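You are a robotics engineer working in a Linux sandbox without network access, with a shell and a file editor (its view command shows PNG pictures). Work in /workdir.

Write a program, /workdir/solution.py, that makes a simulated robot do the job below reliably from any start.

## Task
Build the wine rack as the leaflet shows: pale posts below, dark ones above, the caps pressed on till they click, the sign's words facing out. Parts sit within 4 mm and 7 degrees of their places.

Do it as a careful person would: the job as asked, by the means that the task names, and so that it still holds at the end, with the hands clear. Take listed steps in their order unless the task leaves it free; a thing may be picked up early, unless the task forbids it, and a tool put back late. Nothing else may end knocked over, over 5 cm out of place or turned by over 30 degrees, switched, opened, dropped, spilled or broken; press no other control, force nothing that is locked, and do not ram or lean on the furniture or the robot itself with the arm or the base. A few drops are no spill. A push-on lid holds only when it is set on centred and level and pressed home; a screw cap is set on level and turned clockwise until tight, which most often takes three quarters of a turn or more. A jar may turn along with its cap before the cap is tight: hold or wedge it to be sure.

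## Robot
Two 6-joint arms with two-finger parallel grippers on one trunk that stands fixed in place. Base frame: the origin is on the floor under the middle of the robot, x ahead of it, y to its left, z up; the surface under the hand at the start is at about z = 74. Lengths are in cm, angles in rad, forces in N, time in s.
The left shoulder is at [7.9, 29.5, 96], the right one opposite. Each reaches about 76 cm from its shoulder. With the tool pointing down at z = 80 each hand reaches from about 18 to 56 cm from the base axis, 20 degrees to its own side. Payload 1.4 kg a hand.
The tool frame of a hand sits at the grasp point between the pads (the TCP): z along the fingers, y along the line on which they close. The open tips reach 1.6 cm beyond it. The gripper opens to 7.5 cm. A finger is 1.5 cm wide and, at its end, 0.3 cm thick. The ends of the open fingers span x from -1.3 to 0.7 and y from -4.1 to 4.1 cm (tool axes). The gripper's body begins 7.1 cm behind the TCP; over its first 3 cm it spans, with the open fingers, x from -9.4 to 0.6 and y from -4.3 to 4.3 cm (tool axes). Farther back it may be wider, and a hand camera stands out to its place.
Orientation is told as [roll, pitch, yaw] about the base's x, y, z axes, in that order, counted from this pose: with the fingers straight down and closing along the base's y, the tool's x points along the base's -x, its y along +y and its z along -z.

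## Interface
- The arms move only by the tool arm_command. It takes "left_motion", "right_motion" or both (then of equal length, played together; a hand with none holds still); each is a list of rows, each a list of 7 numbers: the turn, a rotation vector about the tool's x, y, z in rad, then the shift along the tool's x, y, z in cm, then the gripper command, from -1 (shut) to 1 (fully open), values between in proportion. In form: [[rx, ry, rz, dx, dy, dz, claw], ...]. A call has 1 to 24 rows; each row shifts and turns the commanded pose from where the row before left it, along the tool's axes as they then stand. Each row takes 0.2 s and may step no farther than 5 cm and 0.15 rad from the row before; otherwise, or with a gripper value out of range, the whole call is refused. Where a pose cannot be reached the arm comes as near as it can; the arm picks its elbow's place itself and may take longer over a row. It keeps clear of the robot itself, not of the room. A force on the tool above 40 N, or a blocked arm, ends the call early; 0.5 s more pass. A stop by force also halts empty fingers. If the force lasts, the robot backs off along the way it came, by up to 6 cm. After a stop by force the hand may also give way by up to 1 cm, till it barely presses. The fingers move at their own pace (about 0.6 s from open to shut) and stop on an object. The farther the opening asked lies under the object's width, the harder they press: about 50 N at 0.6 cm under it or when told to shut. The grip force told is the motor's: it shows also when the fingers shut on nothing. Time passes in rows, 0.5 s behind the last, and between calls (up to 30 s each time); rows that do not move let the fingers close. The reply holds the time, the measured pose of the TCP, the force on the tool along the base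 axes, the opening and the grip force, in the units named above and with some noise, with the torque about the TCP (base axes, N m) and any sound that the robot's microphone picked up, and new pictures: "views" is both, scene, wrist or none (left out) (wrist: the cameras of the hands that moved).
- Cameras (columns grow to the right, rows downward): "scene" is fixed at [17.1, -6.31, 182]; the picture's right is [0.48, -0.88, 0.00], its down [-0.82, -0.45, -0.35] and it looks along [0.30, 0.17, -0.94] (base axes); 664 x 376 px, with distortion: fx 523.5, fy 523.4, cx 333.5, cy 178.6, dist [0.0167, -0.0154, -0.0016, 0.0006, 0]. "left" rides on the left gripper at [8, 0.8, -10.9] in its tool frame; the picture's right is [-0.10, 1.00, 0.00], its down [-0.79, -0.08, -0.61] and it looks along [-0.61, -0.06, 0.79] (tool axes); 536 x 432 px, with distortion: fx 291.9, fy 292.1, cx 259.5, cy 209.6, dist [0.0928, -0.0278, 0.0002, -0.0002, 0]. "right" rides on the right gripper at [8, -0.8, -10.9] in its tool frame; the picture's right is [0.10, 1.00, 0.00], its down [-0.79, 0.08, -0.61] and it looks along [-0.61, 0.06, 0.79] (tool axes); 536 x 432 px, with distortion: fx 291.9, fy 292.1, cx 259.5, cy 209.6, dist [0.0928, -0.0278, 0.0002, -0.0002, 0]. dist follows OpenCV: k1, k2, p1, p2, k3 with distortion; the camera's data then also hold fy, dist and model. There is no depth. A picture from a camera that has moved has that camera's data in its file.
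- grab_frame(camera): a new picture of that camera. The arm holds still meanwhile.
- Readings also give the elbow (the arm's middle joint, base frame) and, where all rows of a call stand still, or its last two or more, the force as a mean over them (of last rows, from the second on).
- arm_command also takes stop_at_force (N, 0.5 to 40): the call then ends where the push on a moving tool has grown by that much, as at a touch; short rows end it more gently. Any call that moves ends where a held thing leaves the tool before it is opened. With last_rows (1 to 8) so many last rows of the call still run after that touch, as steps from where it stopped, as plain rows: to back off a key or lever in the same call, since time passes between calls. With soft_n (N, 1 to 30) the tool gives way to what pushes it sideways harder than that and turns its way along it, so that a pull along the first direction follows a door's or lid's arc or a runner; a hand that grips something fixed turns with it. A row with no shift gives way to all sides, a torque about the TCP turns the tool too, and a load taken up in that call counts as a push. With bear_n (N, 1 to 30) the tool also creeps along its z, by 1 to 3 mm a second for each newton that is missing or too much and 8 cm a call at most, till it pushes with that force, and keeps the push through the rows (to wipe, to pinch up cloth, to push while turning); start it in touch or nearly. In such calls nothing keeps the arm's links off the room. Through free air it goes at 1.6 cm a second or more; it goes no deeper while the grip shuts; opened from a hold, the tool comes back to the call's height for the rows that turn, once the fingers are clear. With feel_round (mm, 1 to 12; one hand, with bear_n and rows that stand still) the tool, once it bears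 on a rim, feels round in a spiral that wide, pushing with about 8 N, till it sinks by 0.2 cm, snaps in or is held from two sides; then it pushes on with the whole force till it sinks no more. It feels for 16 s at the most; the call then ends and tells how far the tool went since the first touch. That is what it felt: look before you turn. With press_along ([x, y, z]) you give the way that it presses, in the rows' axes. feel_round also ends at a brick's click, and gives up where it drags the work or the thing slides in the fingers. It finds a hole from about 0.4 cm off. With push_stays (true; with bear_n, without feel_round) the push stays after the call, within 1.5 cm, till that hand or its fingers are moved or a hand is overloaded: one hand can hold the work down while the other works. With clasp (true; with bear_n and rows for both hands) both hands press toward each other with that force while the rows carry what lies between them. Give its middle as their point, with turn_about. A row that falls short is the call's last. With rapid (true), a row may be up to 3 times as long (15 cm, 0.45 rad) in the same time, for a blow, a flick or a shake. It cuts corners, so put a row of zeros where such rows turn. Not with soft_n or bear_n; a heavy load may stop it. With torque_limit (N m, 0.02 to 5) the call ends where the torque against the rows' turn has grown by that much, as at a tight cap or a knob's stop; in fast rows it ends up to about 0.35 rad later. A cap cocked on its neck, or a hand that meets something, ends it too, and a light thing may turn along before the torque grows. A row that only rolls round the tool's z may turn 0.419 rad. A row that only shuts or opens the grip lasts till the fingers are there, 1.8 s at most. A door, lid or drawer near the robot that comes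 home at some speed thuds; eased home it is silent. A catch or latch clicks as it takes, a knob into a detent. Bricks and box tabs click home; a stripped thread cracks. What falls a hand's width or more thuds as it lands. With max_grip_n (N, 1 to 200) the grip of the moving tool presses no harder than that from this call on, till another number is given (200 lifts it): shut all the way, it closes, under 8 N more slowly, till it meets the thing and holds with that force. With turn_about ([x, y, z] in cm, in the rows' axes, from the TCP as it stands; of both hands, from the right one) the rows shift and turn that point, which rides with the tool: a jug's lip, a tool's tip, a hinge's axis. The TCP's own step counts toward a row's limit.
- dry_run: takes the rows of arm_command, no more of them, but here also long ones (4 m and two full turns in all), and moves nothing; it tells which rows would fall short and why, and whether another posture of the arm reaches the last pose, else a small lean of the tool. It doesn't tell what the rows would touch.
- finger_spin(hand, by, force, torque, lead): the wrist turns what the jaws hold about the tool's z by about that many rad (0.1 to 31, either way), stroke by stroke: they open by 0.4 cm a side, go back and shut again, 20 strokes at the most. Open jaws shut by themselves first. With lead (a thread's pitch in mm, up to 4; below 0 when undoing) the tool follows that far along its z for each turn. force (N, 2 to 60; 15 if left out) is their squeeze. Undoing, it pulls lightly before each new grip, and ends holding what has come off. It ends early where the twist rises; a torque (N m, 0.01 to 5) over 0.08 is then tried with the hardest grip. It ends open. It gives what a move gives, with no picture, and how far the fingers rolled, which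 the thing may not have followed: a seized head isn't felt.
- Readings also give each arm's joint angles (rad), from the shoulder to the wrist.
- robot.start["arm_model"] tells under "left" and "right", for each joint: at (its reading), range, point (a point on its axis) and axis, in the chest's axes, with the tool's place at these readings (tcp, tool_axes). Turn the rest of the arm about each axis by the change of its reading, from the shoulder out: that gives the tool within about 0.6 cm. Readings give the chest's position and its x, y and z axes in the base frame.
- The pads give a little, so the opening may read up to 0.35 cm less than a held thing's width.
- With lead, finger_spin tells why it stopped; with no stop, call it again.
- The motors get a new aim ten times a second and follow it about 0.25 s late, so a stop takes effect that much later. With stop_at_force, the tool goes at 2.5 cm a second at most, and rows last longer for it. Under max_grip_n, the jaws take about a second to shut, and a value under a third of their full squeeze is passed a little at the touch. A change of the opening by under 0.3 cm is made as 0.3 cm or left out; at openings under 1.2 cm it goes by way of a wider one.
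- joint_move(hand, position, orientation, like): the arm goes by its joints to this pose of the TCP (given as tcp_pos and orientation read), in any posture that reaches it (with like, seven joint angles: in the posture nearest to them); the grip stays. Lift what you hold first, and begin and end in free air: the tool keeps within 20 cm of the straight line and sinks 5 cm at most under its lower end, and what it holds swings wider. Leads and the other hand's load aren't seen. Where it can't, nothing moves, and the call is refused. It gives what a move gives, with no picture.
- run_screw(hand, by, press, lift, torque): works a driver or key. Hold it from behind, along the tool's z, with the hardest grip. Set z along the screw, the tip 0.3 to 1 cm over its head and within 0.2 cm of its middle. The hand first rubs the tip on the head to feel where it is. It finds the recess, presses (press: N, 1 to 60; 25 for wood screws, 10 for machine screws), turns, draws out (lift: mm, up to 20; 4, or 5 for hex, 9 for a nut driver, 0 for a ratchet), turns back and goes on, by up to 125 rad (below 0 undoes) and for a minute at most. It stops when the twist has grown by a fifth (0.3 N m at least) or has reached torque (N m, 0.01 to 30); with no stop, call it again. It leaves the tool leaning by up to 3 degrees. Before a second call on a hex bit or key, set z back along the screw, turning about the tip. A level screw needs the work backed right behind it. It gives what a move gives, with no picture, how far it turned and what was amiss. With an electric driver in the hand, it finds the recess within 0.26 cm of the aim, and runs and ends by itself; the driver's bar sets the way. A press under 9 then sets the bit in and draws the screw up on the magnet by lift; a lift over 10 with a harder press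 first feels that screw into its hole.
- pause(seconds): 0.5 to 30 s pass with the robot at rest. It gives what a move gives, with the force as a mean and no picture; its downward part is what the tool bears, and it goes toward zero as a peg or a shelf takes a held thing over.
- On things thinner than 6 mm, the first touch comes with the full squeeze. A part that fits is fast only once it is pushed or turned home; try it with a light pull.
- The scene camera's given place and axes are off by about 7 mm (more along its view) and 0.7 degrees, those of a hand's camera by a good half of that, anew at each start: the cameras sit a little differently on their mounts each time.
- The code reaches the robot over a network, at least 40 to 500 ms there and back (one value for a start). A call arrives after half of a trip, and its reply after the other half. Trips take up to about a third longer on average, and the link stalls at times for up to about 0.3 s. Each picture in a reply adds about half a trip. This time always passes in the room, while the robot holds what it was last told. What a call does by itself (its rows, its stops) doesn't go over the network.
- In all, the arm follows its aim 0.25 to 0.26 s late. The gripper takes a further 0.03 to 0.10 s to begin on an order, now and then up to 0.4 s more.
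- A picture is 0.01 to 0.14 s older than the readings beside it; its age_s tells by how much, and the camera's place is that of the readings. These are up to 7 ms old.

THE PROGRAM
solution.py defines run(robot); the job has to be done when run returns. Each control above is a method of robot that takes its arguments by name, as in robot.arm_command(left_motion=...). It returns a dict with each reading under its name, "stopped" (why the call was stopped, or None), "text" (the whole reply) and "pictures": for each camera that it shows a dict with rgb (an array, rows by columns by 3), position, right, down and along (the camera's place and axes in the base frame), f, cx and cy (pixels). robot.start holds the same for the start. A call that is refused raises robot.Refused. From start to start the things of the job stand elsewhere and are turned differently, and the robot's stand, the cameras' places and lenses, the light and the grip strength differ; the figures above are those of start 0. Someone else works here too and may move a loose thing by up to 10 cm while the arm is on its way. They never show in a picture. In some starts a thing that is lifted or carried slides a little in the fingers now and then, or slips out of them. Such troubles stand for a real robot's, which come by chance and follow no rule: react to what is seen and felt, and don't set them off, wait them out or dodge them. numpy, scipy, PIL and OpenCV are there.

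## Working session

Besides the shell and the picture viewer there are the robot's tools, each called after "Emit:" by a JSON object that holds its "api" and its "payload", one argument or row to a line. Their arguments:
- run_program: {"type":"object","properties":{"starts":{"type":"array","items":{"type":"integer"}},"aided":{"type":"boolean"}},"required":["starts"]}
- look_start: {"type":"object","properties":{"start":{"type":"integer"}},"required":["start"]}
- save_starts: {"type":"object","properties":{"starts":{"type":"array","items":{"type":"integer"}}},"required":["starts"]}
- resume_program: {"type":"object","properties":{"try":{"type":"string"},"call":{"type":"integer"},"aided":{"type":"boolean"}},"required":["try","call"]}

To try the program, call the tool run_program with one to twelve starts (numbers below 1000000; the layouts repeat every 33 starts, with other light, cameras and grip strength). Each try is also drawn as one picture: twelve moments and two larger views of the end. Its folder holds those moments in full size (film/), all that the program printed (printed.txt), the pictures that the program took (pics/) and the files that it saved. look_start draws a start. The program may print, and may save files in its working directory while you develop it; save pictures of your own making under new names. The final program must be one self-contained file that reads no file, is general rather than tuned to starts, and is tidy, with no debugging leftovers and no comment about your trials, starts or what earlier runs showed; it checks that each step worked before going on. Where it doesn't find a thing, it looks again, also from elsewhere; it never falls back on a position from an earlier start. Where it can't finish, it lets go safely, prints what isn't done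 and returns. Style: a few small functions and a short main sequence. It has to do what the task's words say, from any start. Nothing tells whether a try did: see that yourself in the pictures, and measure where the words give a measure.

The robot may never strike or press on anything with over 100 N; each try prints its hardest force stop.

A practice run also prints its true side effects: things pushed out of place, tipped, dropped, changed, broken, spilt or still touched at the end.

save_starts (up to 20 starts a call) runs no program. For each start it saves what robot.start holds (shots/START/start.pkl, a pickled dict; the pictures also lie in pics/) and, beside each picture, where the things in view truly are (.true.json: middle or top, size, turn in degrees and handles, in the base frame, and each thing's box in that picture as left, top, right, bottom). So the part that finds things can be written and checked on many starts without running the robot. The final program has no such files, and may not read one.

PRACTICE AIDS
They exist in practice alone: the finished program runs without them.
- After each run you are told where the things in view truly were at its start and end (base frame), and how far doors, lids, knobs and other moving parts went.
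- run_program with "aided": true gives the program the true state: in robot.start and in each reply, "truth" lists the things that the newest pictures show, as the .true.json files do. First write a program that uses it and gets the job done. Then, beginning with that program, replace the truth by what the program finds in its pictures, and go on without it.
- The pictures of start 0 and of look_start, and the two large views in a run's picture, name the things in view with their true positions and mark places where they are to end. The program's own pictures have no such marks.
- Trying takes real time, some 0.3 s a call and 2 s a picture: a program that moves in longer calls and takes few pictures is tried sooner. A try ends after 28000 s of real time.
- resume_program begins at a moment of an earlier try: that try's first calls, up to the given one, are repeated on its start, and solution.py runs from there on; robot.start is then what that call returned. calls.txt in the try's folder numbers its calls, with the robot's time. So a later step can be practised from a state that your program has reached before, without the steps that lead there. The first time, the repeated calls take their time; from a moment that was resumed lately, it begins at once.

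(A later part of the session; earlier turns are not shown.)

View /workdir/view/a.png

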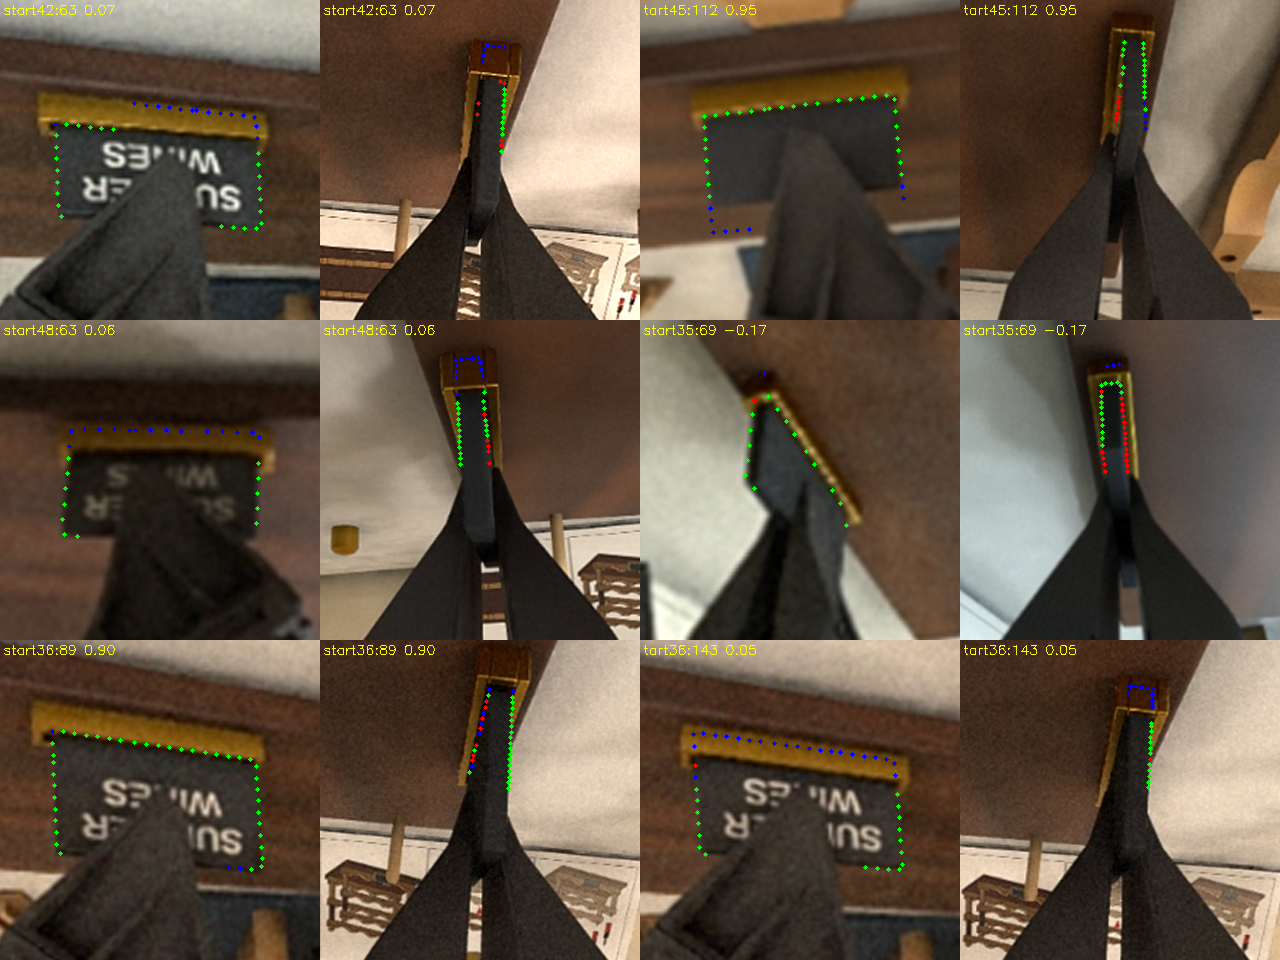

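```bash
cd /workdir; ls; wc -l src/*; ls tools runs 2>/dev/null | head -100
```

```text
dev
pics
runs
shots
solution.py
src
src_020
src_026b
start0
tools
view
    85 src/a_base.py
   116 src/b_parts.py
   188 src/c_arm.py
   206 src/d_vision.py
   181 src/e_scene.py
   164 src/f_find.py
   118 src/g_space.py
   184 src/h_rig.py
   144 src/i_survey.py
   192 src/j_plan.py
   411 src/k_skills.py
   159 src/l_arrange.py
   142 src/m_recover.py
    65 src/z_main.py
  2355 total
runs:
003_start0
004_start0
005_start0
006_start0
006_start1
007_start1
008_start0
008_start12
008_start13
008_start15
008_start2
008_start23
008_start29
008_start3
008_start30
008_start32
008_start4
008_start7
009_start0
010_start0
011_start10
011_start25
011_start32
011_start4
012_start10
013_start10
013_start4
014_start10
014_start25
014_start32
014_start4
015_start10
015_start25
015_start32
015_start4
016_start10
016_start25
016_start32
016_start4
017_start0
017_start10
017_start25
017_start3
018_start1
018_start11
018_start14
018_start16
018_start17
018_start18
018_start5
018_start6
018_start8
018_start9
019_start19
019_start20
019_start21
019_start22
019_start24
019_start26
019_start27
019_start28
019_start31
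020_start0
020_start1
020_start10
020_start19
020_start3
020_start4
020_start6
020_start9
021_start0
022_start0
023_start0
024_start0
025_start0
025_start19
025_start4
025_start6
026_start17
026_start20
026_start28
026_start31
027_start34
027_start46
027_start50
027_start57
028_start35
028_start38
028_start40
028_start49
029_start38
029_start41
029_start44
029_start45
029_start47
029_start48
029_start49
029_start51
030_start36
```

```bash
cd /workdir; cat src/a_base.py src/b_parts.py
```

```text
import contextlib
import copy
import itertools

import cv2
import numpy as np
from scipy import ndimage
from scipy.optimize import linear_sum_assignment
from scipy.sparse.csgraph import dijkstra
from scipy.spatial.transform import Rotation as Rot


class Trouble(Exception):
    """A step did not work out."""


# ---------------------------------------------------------------- rigid poses (4x4, cm)

QUARTER = np.pi / 2
DOWN = np.diag([-1.0, 1.0, -1.0, 1.0])


def pose(p=(0, 0, 0), turn=(0, 0, 0)):
    T = np.eye(4)
    T[:3, :3] = cv2.Rodrigues(np.array(turn, float))[0]
    T[:3, 3] = p
    return T


def shift(x=0.0, y=0.0, z=0.0):
    return pose((x, y, z))


def flat(x, y, z, yaw=0.0):
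    return pose((x, y, z), (0, 0, yaw))


def pointing(p, yaw, lean):
    """The tool at p, its fingers down and swung forward by lean toward yaw."""
    return flat(*p, yaw) @ pose(turn=(0, -lean, 0)) @ DOWN


def inv(T):
    return np.linalg.inv(T)


def apply(T, points):
    return np.asarray(points, float) @ np.swapaxes(T[..., :3, :3], -1, -2) + (
        T[..., None, :3, 3] if T.ndim > 2 else T[:3, 3])


def rotation_vector(R):
    v = (R[..., [2, 0, 1], [1, 2, 0]] - R[..., [1, 2, 0], [2, 0, 1]]) / 2
    return unit(v) * np.arctan2(norm(v), (np.einsum("...ii", R) - 1) / 2)[..., None]


def twist(T):
    """The shift and the rotation vector of a pose, or of several."""
    return np.concatenate([T[..., :3, 3], rotation_vector(T[..., :3, :3])], -1)


def skew(v):
    return np.array([[0, -v[2], v[1]], [v[2], 0, -v[0]], [-v[1], v[0], 0]])


def adjoint(T):
    """Turns a small motion in a frame's own axes into one in the base frame."""
    R = T[:3, :3]
    return np.block([[R, skew(T[:3, 3]) @ R], [np.zeros((3, 3)), R]])


def heading(T):
    return np.arctan2(T[1, 0], T[0, 0])


def wrap(angle):
    return (angle + np.pi) % (2 * np.pi) - np.pi


def norm(v):
    return np.linalg.norm(v, axis=-1)


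def unit(v):
    return v / np.maximum(norm(v), 1e-9)[..., None]
# ---------------------------------------------------------------- the kit

TABLE = 74.0
WOOD, DARK, BRASS, BLUE, BLACK, GREY, OTHER, HOLE = range(8)
BOARD, RIM, RAIL, POST, CAP, MAT = 1.8, 2.8, 2.8, 7.4, 2.3, 0.8  # heights
DOWEL = 4.2  # a dowel's free length
ROWS, SPAN, SLOT = (-4.65, 7.35), 14.0, -8.55  # the dowels and the sign's slot on the base
BACKDROP = 200  # flat things are drawn behind all that stands on them
SCALLOP, LANDS = 8.4, (-4.2, 4.2)  # from scallop to scallop; where a rail has its full height between them


def slab(x0, x1, y0, y1, z0, z1, nx=1, ny=1):
    xs, ys = np.linspace(x0, x1, nx + 1), np.linspace(y0, y1, ny + 1)
    return [np.array(list(itertools.product(xs[i:i + 2], ys[j:j + 2], (z0, z1))))
            for i in range(nx) for j in range(ny)]


def lathe(profile, x=0.0, y=0.0):
    a = np.arange(20) * np.pi / 10
    return [np.vstack([np.c_[x + r * np.cos(a), y + r * np.sin(a), 0 * a + z] for r, z in profile])]


def painted(pieces, paint, behind=0.0):
    """Convex pieces with their colour, and how much farther back than they lie they are drawn."""
    return [(points, paint, behind) for points in pieces]


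def dowel(x, y, z):
    top = z + DOWEL
    return painted(lathe([(0.4, z), (0.4, z + RAIL)], x, y)
                   + lathe([(0.4, z + RAIL), (0.4, top - 0.3), (0.25, top)], x, y), WOOD)


def base_pieces():
    pieces = painted(slab(-16, 16, -9.85, 9.85, 0, BOARD, 6, 4), DARK, BACKDROP)
    for x, y in itertools.product((-SPAN, SPAN), ROWS):
        pieces += dowel(x, y, BOARD)
    for s in (-1, 1):
        pieces += painted(slab(-3.95, 3.95, SLOT + 0.4 * s, SLOT + 0.75 * s, BOARD, RIM - 0.05, 3), DARK)
        pieces += painted(slab(-3.95, 3.95, SLOT + 0.4 * s, SLOT + 0.75 * s, RIM, RIM, 3)
                          + slab(3.6 * s, 3.95 * s, SLOT - 0.4, SLOT + 0.4, RIM, RIM), BRASS)
    return pieces


def rail_pieces():
    u, radius = np.linspace(-2.97, 2.97, 7), 3.98
    xs = np.r_[-15.6, -12.4, u - SCALLOP, u, u + SCALLOP, 12.4, 15.6]
    hs = np.r_[RAIL, RAIL, np.tile(RAIL - 1.33 + radius - np.sqrt(radius ** 2 - u ** 2), 3), RAIL, RAIL]
    body = [np.array([(xs[k], y, z) for k in (i, i + 1) for y in (-1.1, 1.1) for z in (0, hs[k])])
            for i in range(len(xs) - 1)]
    return painted(body, WOOD) + painted(lathe([(0.46, RAIL)], -SPAN) + lathe([(0.46, RAIL)], SPAN), HOLE, -0.3)


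def post_pieces(paint):
    body = sum((lathe([(1.1, POST * i / 3), (1.1, POST * (i + 1) / 3)]) for i in range(3)), [])
    return painted(body, paint) + dowel(0, 0, POST)


class Shape:
    def __init__(self, pieces):
        points, paints, behind = zip(*pieces)
        self.points, self.paints, self.behind = np.vstack(points), np.array(paints), np.array(behind)
        self.ends = np.cumsum([0] + [len(p) for p in points])
        self.middles = np.array([p.mean(0) for p in points])
        self.middle = (self.points.min(0) + self.points.max(0)) / 2
        self.facing = np.array([(np.ptp(p[:, 2]) == 0) * (1 if p[0, 2] else -1) for p in points])  # of flat pieces: up or down


SHAPES = {kind: Shape(pieces) for kind, pieces in {
    "base": base_pieces(),
    "rail": rail_pieces(),
    "pale post": post_pieces(WOOD),
    "dark post": post_pieces(DARK),
    "cap": painted(lathe([(1.1, 0)] + [(1.1 * np.cos(a), 1.75 + 0.55 * np.sin(a)) for a in (0, 0.5, 1, 1.5)]), BRASS)
    + painted(lathe([(0.44, 0)]), HOLE, -0.5),
    "sign": painted(slab(-3.5, 3.5, -0.3, 0.3, 0, 1.05, 3) + slab(-3.5, 3.5, -0.3, 0.3, 1.05, 4.2, 3), BLACK),
    "stand": painted(slab(-4.5, 4.5, -2.05, 2.05, 0, 0.4, 2), WOOD, BACKDROP)
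    + painted(slab(-3.75, 3.75, -0.9, -0.5, 0.4, 1.45, 3) + slab(-3.75, 3.75, 0.5, 0.9, 0.4, 1.45, 3), WOOD),
    "mat": painted(slab(-10.4, 10.4, -9, 9, 0, MAT, 4, 3), BLUE, BACKDROP),
}.items()}


class Frame:
    """A pose that is being estimated, given in the frame of its parent (none: the robot's base)."""

    def __init__(self, T, parent=None):
        self.T, self.parent = T, parent

    def world(self):
        return self.T if self.parent is None else self.parent.world() @ self.T

    def slopes(self):
        return adjoint(self.world())

    def state(self):
        return self.T

    def restore(self, T, step):
        self.T = T @ pose(step[:3], step[3:])


class Part(Frame):
    def __init__(self, kind, T):
        super().__init__(T)
        self.kind, self.shape = kind, SHAPES[kind]
        self.under, self.fallen = [], False  # the parts that are set on it; whether it lies otherwise than it stands
        self.pushed_from = []

    def covered(self):
        """Which of its pieces lie inside or right under the parts that are set on it."""
        hidden = np.zeros(len(self.shape.paints), bool)
        for other in self.under:
            x, y, z = apply(inv(other.world()) @ self.world(), self.shape.middles).T
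            low, high = other.shape.points.min(0), other.shape.points.max(0)
            hidden |= (low[0] < x) & (x < high[0]) & (np.abs(y) < 0.5) & (-0.2 < z) & (z < min(high[2], RAIL) - 0.2)
        return hidden
```

```bash
cd /workdir; cat src/d_vision.py src/e_scene.py
```

```text
# ---------------------------------------------------------------- pictures

# A colour is log(red/green), log(blue/green) and log(green), against the table's. For each surface:
# its paint, mean and spread, and how the first number goes with the third and the second with the first.
COLOURS = [(WOOD, (0.24, -0.38, -0.45), (0.04, 0.055, 0.35), (-0.08, -2.2)),
           (WOOD, (0.16, -0.28, -0.30), (0.03, 0.045, 0.30), (-0.10, -1.8)),
           (DARK, (0.31, -0.24, -1.10), (0.07, 0.045, 0.30), (-0.16, -1.2)),
           (DARK, (0.40, -0.31, -1.60), (0.10, 0.100, 0.40), (-0.20, -0.8)),
           (DARK, (0.58, -0.80, -2.20), (0.17, 0.350, 0.40), (-0.30, -0.2)),
           (BRASS, (0.28, -1.20, -0.60), (0.05, 0.250, 0.35), (-0.07, -5.0)),
           (BRASS, (0.42, -1.20, -1.20), (0.08, 0.300, 0.50), (-0.35, -0.2)),
           (BLUE, (-0.18, 0.19, -1.12), (0.04, 0.040, 0.30), (-0.05, -0.5)),
           (BLACK, (0.00, 0.00, -1.30), (0.04, 0.060, 0.35), (-0.05, -1.2)),
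           (GREY, (0.00, 0.00, 0.00), (0.02, 0.025, 0.27), (-0.06, -1.3)),
           (OTHER, (0.09, -0.10, -0.10), (0.03, 0.045, 0.28), (-0.07, -1.2)),
           (OTHER, (0.06, -0.13, -0.10), (0.02, 0.025, 0.25), (-0.05, -1.0)),
           (OTHER, (-0.19, -0.05, -0.15), (0.03, 0.040, 0.30), (0.10, 1.5))]
LOW, STEP, BINS = np.array([-0.4, -2.2, -3.0]), np.array([0.015, 0.025, 0.15]), np.array([94, 104, 27])
TRUNK_POINTS = np.vstack(slab(-12, 16, -43, 43, 60, 91, 8, 24))


def colour_table():
    """The chance of each paint for every colour."""
    cells = LOW + STEP * np.indices(BINS).reshape(3, -1).T
    table = np.zeros((7, len(cells)), np.float32)
    for paint, mean, spread, slopes in COLOURS:
        off = cells - mean
        off[:, :2] -= off[:, [2, 0]] * slopes
        table[paint] += (1 + ((off / spread) ** 2).sum(1) / 4) ** -3.5 / np.prod(spread)
    return np.vstack([table, table[DARK] + table[BLACK]]) / table.sum(0)


PAINTS = colour_table()


def log_colours(rgb):
    r, g, b = cv2.split(cv2.log(cv2.GaussianBlur(rgb.astype(np.float32), (0, 0), 0.8) + 2))
    return cv2.merge([r - g, b - g, g])


class Camera(Frame):
    """A hand's camera: its mount on the tool, its lens and its colour cast."""

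    def __init__(self, arm, picture):
        axes = np.c_[picture["right"], picture["down"], picture["along"]]
        super().__init__(inv(arm.reading) @ pose(picture["position"], Rot.from_matrix(axes).as_rotvec()), arm)
        self.size = picture["rgb"].shape[1::-1]
        self.focus, self.centre = np.array([picture["f"], picture["fy"]]), np.array([picture["cx"], picture["cy"]])
        K = np.vstack([np.c_[np.diag(self.focus), self.centre], [0, 0, 1]])
        self.lens = cv2.initUndistortRectifyMap(K, np.array(picture["dist"]), None, K, self.size, cv2.CV_32FC1)
        inside = cv2.remap(np.ones(self.size[::-1], np.uint8), *self.lens, cv2.INTER_NEAREST)
        self.outside = cv2.erode(inside, np.ones((5, 5)), borderValue=0) == 0
        self.white = None

    def balance(self, pictures):
        """Takes the table's colour as white: what is bright and has the hue of the grey gripper."""
        samples = []
        for picture in pictures:
            colours = log_colours(picture["rgb"])
            grey = colours[-60:-10, 180:350].mean((0, 1))
            colours = colours[:200:3, ::3].reshape(-1, 3)
            samples.append(colours[(norm(colours[:, :2] - grey[:2]) < 0.15) & (colours[:, 2] > grey[2] + 0.6)])
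        self.white = np.median(np.vstack(samples), 0)

    def fingertip(self, pictures):
        """The pixel of the shut fingers' tip: the top of what stays dark in all pictures."""
        green = [cv2.GaussianBlur(cv2.remap(p["rgb"][..., 1], *self.lens, cv2.INTER_LINEAR), (0, 0), 0.7)
                 for p in pictures]
        dark = cv2.connectedComponents((np.max(green, 0) < 0.7 * np.exp(self.white[2])).astype(np.uint8))[1]
        fingers = dark[:, 200:320] == dark[380, 260]
        top = fingers.any(1).argmax()
        return np.array([200 + np.flatnonzero(fingers[top + 2]).mean(), top - 0.5])

    def project(self, T, points):
        """Pixels and depths of points, for the camera standing at T."""
        local = apply(inv(T), points)
        return local[..., :2] / np.maximum(local[..., 2:], 0.1) * self.focus + self.centre, local[..., 2]


def sample(image, pixels):
    pixels = np.clip(pixels, -1e4, 1e4).astype(np.float32)
    return cv2.remap(image, pixels, None, cv2.INTER_LINEAR, borderMode=cv2.BORDER_REPLICATE)


class View:
    """One picture without its distortion, with the chance of each paint and what the arms hide."""

    def __init__(self, owner, reply, other):
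        camera, picture = owner.camera, reply["pictures"][owner.side]
        self.camera, self.reply, self.T = camera, reply, camera.world()
        self.rgb = cv2.remap(picture["rgb"].astype(np.float32), *camera.lens, cv2.INTER_CUBIC,
                             borderMode=cv2.BORDER_REPLICATE).clip(0, 255)
        cell = np.clip((log_colours(self.rgb) - camera.white - LOW) / STEP + 0.5, 0, BINS - 1).astype(int)
        self.paint = PAINTS.take(cell @ [BINS[1] * BINS[2], BINS[2], 1], 1)
        self.blind = camera.outside.astype(np.uint8)
        for arm in (owner, other):
            for piece in gripper_pieces(arm.gap):
                pixels, depth = camera.project(self.T, apply(arm.world(), piece))
                if depth.min() > 1:
                    cv2.fillConvexPoly(self.blind, cv2.convexHull(pixels.astype(np.int32)), 1)
        for point, radius in zip(*other.spheres(other.q, limbs_only=True)):
            pixel, depth = camera.project(self.T, point)
            if depth > radius + 1:
                cv2.circle(self.blind, pixel.astype(int).tolist(), int(1.2 * radius * camera.focus[0] / depth), 1, -1)
        self.blind = self.taken = cv2.dilate(self.blind, np.ones((7, 7)))
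        self.expected = np.full(self.blind.shape, GREY, np.uint8)

    def unexplained(self, paint):
        """For each pixel: 1 where it shows this paint and no known part does, -1 where it is bare of it."""
        known = cv2.dilate((self.expected == paint).astype(np.uint8), np.ones((5, 5))) | self.blind
        pixels, depth = self.camera.project(self.T, TRUNK_POINTS)
        chance = self.paint[paint]
        if paint == BLACK:  # the sign's words count as black, the trunk doesn't
            chance = cv2.morphologyEx(chance, cv2.MORPH_CLOSE, np.ones((11, 11)))
            if (depth > 2).any():
                cv2.fillConvexPoly(known, cv2.convexHull(pixels[depth > 2].astype(np.int32)), 1)
        return chance * (known == 0) - (1 - chance) * (self.taken == 0)

    def outline(self, parts):
        """Points on the parts' outlines that should show as a change of colour."""
        T, size, pieces = self.camera.world(), np.array(self.camera.size), []
        for n, part in enumerate(parts):
            shape, W = part.shape, part.world()
            pixels, depth = self.camera.project(T, apply(W, shape.points))
            low, high = (f.reduceat(np.c_[pixels, depth], shape.ends[:-1]) for f in (np.minimum, np.maximum))
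            away = apply(W, shape.middles) - T[:3, 3]
            shown = (low[:, 2] > 2) & (high[:, :2] > 0).all(1) & (low[:, :2] < size).all(1) & ~part.covered()
            shown &= (shape.facing == 0) | (unit(away) @ W[:3, 2] * shape.facing < -0.3)
            for i in np.flatnonzero(shown):
                span = slice(shape.ends[i], shape.ends[i + 1])
                hull = cv2.convexHull(pixels[span].astype(np.float32), returnPoints=False)[:, 0]
                pieces.append((norm(away[i] * [1, 1, 1.3]) + shape.behind[i], n, shape.paints[i],
                               np.c_[pixels[span], shape.points[span]][np.r_[hull, hull[0]]]))
        if not pieces:
            return None
        distances, owners, paints, rings = zip(*sorted(pieces, key=lambda piece: -piece[0]))
        drawn = np.full(size[::-1], -1, np.int32)
        for i, ring in enumerate(rings):
            cv2.fillConvexPoly(drawn, np.round(ring[:-1, :2] * 16).astype(np.int32), i, 8, 4)
        self.taken = self.blind | (drawn >= np.sum(np.array(distances) > BACKDROP))
        first, along = np.vstack([r[:-1] for r in rings]), np.vstack([np.diff(r, axis=0) for r in rings])
        length = np.clip(norm(along[:, :2]), 1e-6, 400)
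        reached = np.cumsum(length)
        marks = np.arange(1, reached[-1], 4.0)
        edge = np.searchsorted(reached, marks)
        points = first[edge, 2:] + along[edge, 2:] * (1 - (reached[edge] - marks) / length[edge])[:, None]
        normals = unit(along[edge, :2])[:, ::-1] * [1, -1]
        piece = np.repeat(np.arange(len(rings)), [len(r) - 1 for r in rings])[edge]
        owner, paints = np.array(owners)[piece], np.array(paints + (GREY,))
        self.expected, worlds = paints.astype(np.uint8)[drawn], np.array([part.world() for part in parts])
        pixels = self.camera.project(T, apply(worlds[owner], points[:, None])[:, 0])[0]

        def at(image, offset):
            x, y = np.clip(np.round(pixels + offset * normals), 0, size - 1).astype(int).T
            return image[y, x]
        paint, beyond = paints[piece], paints[at(drawn, 2)]
        keep = (at(drawn, -1.5) == piece) & (at(drawn, 2) < piece) & (at(self.blind, 0) == 0)
        keep &= (beyond != paint) & (paints[at(drawn, 3.5)] != paint)
        return Edges(self, parts, owner[keep], points[keep], normals[keep], paint[keep], beyond[keep])


class Edges:
    """Outline points of one view, and where along its normal each one is seen."""

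    def __init__(self, view, parts, owner, points, normals, paint, beyond):
        self.view, self.parts, self.owner, self.points = view, parts, owner, points
        self.normals, self.paint, self.beyond = normals, paint, beyond
        self.seen, self.good, self.reach = None, None, None

    def place(self):
        """The points' pixels, and how far these move along the normals with a motion of the part."""
        camera = self.view.camera
        T, worlds = camera.world(), np.array([part.world() for part in self.parts])
        X = apply(worlds[self.owner], self.points[:, None])[:, 0]
        pixels, depth = camera.project(T, X)
        push = np.c_[self.normals * camera.focus, -(self.normals * (pixels - camera.centre)).sum(1)]
        push = push / depth[:, None] @ T[:3, :3].T
        return pixels, np.c_[push, np.cross(X, push)]

    def search(self, reach):
        """Finds the step from each point's paint to another, within so many pixels."""
        view, pixels, rows = self.view, self.place()[0], np.arange(len(reach))

        def line(offsets):
            return pixels[:, None] + self.normals[:, None] * offsets[..., None]
        offsets = np.arange(-int(reach.max()) - 3, int(reach.max()) + 4.0)
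        chance = np.zeros((len(rows), len(offsets)))
        for paint in np.unique(self.paint):
            chance[self.paint == paint] = sample(view.paint[paint], line(offsets)[self.paint == paint])
        hidden = sample(view.blind, line(offsets))
        mean = ndimage.uniform_filter1d(chance, 3)
        step, offsets = (mean[:, 1:-5] - mean[:, 5:-1]) * (hidden[:, 3:-3] == 0), offsets[3:-3]
        share = np.abs(offsets) / reach[:, None]
        best = (step * np.exp(-0.5 * share ** 2) * (share <= 1)).argmax(1)
        fine = np.arange(-3, 3.1, 0.5)
        across = line(offsets[best, None] + fine)
        colours = sum(sample(view.rgb, across + self.normals[:, None, ::-1] * [s, -s]) for s in (-1, 0, 1)) / 3
        change = colours[:, -2:].mean(1) - colours[:, :2].mean(1)
        slope = np.einsum("nkc,nc->nk", colours[:, 2:] - colours[:, :-2], unit(change)).clip(0)
        slope = (slope - 0.4 * slope.max(1, keepdims=True)).clip(0) + 1e-6
        self.seen = line((offsets[best] + slope @ fine[1:-1] / slope.sum(1))[:, None])[:, 0]
        self.good, self.reach = (step[rows, best] > 0.3) & (share[rows, best] <= 1) & (norm(change) > 12), reach

    def misses(self):
        pixels, slopes = self.place()
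        return ((pixels - self.seen) * self.normals).sum(1), slopes
# ---------------------------------------------------------------- the estimate of arms, cameras and parts

RESTING = np.array([1, 1, 0.03, 0.002, 0.002, 0.05])  # doubt about a part on the table, for 1 cm
SLIDING = np.array([0.8, 0.03, 0.6, 0.015, 0.1, 0.015])  # how far a held part may slide, in the tool's axes
MODEL_DOUBT = np.diag([0.015] * 3 + [0.001] * 3) ** 2  # what one picture cannot tell of a part


class Scene:
    """A Kalman filter over the arms' errors, the cameras' mounts and the poses of all parts."""

    def __init__(self):
        self.slots, self.cov, self.parts = {}, np.zeros((0, 0)), []

    def doubt(self, node, spread):
        """Forgets how well a thing is known, and takes this spread instead."""
        if node not in self.slots:
            self.slots[node] = slice(len(self.cov), len(self.cov) + len(spread))
            self.cov = np.pad(self.cov, (0, len(spread)))
        own = self.slots[node]
        self.cov[own], self.cov[:, own] = 0, 0
        self.loosen(node, spread)

    def loosen(self, node, spread):
        own = self.slots[node]
        self.cov[own, own] += np.diag(np.square(spread))

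    def unsettle(self, part, spread):
        """Adds doubt about a part along the base's axes."""
        own, axes = self.slots[part], np.kron(np.eye(2), part.world()[:3, :3])
        self.cov[own, own] += axes.T @ np.diag(np.square(spread)) @ axes

    def drift(self, arm, moved, scale=1.0):
        """An arm has moved by so many rad: the part of its error that depends on the posture fades."""
        kept = np.exp(-moved / 0.8 - 0.1)
        fade = np.ones(len(self.cov))
        fade[self.slots[arm]][DRIFT] = kept
        self.cov *= np.outer(fade, fade)
        arm.errors[DRIFT] *= kept
        fresh = np.zeros(len(ARM_DOUBT))
        fresh[DRIFT] = scale * ARM_DOUBT[DRIFT] * np.sqrt(1 - kept ** 2)
        self.loosen(arm, fresh)

    def slopes(self, node):
        """How a thing moves with each number of the estimate."""
        J = np.zeros((6, len(self.cov)))
        while node is not None:
            J[:, self.slots[node]] = node.slopes()
            node = node.parent
        return J

    def links(self, edges):
        """For each part in a view: its points, and how it moves against the camera."""
        camera = self.slopes(edges.view.camera)
        return [(edges.parts[n], edges.owner == n, self.slopes(edges.parts[n]) - camera)
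                for n in np.unique(edges.owner)]

    def spread(self, edges):
        """By how many pixels each outline point may be off."""
        slopes, variance = edges.place()[1], np.zeros(len(edges.owner))
        for _, own, J in self.links(edges):
            variance[own] = ((slopes[own] @ (J @ self.cov @ J.T)) * slopes[own]).sum(1)
        return np.sqrt(variance)

    def equations(self, matches, tolerance):
        H, b = np.zeros_like(self.cov), np.zeros(len(self.cov))
        for edges in matches:
            miss, slopes = edges.misses()
            scale = np.maximum(0.6, edges.reach * tolerance)
            weight = edges.good / (1 + (miss / scale) ** 2) ** 2 / (1.5 * scale) ** 2
            for part, own, J in self.links(edges):
                weighted, frame = slopes[own].T * weight[own], part.slopes()
                A = weighted @ slopes[own]
                damp = J.T @ inv(np.eye(6) + A @ frame @ MODEL_DOUBT @ frame.T)
                H, b = H + damp @ A @ J, b + damp @ weighted @ miss[own]
        return H, b

    def snapshot(self):
        return {node: node.state() for node in self.slots}, self.cov.copy()

    def restore(self, snapshot, step=None):
        states, self.cov = snapshot[0], snapshot[1].copy()
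        for node, own in self.slots.items():
            node.restore(states[node], np.zeros(own.stop - own.start) if step is None else step[own])

    def measure(self, J, miss, spread):
        """Takes in a measurement that the estimate misses by so much."""
        gain = self.cov @ J.T @ inv(J @ self.cov @ J.T + np.diag(np.square(spread)))
        self.restore(self.snapshot(), -gain @ miss)
        self.cov -= gain @ J @ self.cov

    def measure_mount(self, camera, pixel):
        """Sets a camera's mount by the pixel at which it sees the shut fingers' tip."""
        def tip(step):
            return camera.project(camera.T @ pose(step[:3], step[3:]), FINGERTIP)[0]
        J = np.zeros((2, len(self.cov)))
        J[:, self.slots[camera]] = np.transpose([(tip(e * 1e-3) - tip(-e * 1e-3)) / 2e-3 for e in np.eye(6)])
        if norm(tip(np.zeros(6)) - pixel) < 30:
            self.measure(J, tip(np.zeros(6)) - pixel, [1.0, 1.2])

    def fit(self, views, first=0.0):
        """Moves the estimate, from a first step on, till the outlines lie on the pictures' edges.

        Gives for each part how many outline points should show, and how many of them do."""
        before, step, gain, tally = self.snapshot(), np.zeros(len(self.cov)) + first, np.eye(len(self.cov)), {}
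        self.restore(before, step)
        for shrink in 0.45 ** np.arange(5):
            matches = [view.outline(self.parts) for view in views]
            matches = [edges for edges in matches if edges is not None and len(edges.owner)]
            for edges in matches:
                edges.search(np.maximum(3, shrink * np.minimum(3 * self.spread(edges) + 2, 60)))
            for tolerance in (0.7, 0.35, 0.2):
                H, b = self.equations(matches, tolerance)
                gain = inv(np.eye(len(H)) + self.cov @ H)
                step = gain @ self.cov @ (H @ step - b)
                self.restore(before, step)
            if all(edges.reach.max() <= 4 for edges in matches):
                break
        self.cov = gain @ self.cov
        self.cov = (self.cov + self.cov.T) / 2
        for edges in matches:
            edges.view.T, edges.view.edges = edges.view.camera.world(), edges
            hit = edges.good & (np.abs(edges.misses()[0]) < 1.5)
            for part, own, _ in self.links(edges):
                tally[part] = tally.get(part, 0) + np.array([own.sum(), hit[own].sum()])
        return tally

    def refit(self, views, focus):
        """Fits the pictures; where they match badly, it begins anew with more doubt about the arms and one part."""
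        before, trials, rng = self.snapshot(), [], np.random.default_rng(0)
        for attempt in range(9):
            self.restore(before)
            for view in views if attempt else []:
                self.drift(view.camera.parent, 1.0, 3)
            if attempt and focus:
                self.shake(focus)
            first = rng.multivariate_normal(np.zeros(len(self.cov)), self.cov - before[1], method="eigh", check_valid="ignore")
            tally = self.fit(views, first * (attempt > 1))
            (expected, hits), own = sum(tally.values(), np.zeros(2)), tally.get(focus, (0, 0))
            gain = hits - expected / 3 + 3 * own[1] - own[0]
            trials.append((gain - bool(attempt) * (15 + 0.08 * abs(gain)), tally, self.snapshot()))
            if hits >= 0.6 * expected and (focus is None or share(tally, focus) > (0.4 if attempt else 0.68)):
                break
        _, tally, state = max(trials, key=lambda trial: trial[0])
        self.trials = [round(trial[0]) for trial in trials]  # dev
        self.restore(state)
        return tally

    def seek(self, views, part, tally, offsets):
        """Tries other places for a part that matches badly, and takes one that is clearly better."""
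        before = self.snapshot()
        best = max(counts(tally, part) @ (-0.5, 1), 0) + 8 + 0.07 * counts(tally, part)[0], tally, before
        for offset in offsets:
            self.restore(before)
            part.T = part.T @ shift(*offset)
            self.shake(part, 1.2)
            tally = self.fit([copy.copy(view) for view in views])
            best = max(best, (counts(tally, part) @ (-0.5, 1), tally, self.snapshot()), key=lambda trial: trial[0])
            log("  tried", offset, counts(tally, part)) if part.kind == "rail" else None  # dev
            if best[2] is not before and counts(best[1], part) @ (-0.7, 1) > 0:
                break
        self.restore(best[2])
        log("SEEK", part.kind, counts(best[1], part), twist(inv(before[0][part]) @ part.T)) if best[2] is not before else None  # dev
        return best[1]

    def shake(self, part, scale=1.0):
        """Adds doubt about a part that may have slid on the table or in the fingers."""
        if part.parent is None:
            self.unsettle(part, scale * RESTING)
        else:
            self.loosen(part.parent, scale * SLIDING)


def share(tally, part):
    """How much of a part's outline was seen where it should be."""
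    expected, hits = tally.get(part, (0, 0))
    return hits / (expected + 4)


def counts(tally, whole):
    """The outline points that should show, and those that do, of a part and all that is built on it."""
    return sum((tally[part] for part in tally if whole in (part, part.parent)), np.zeros(2))
```

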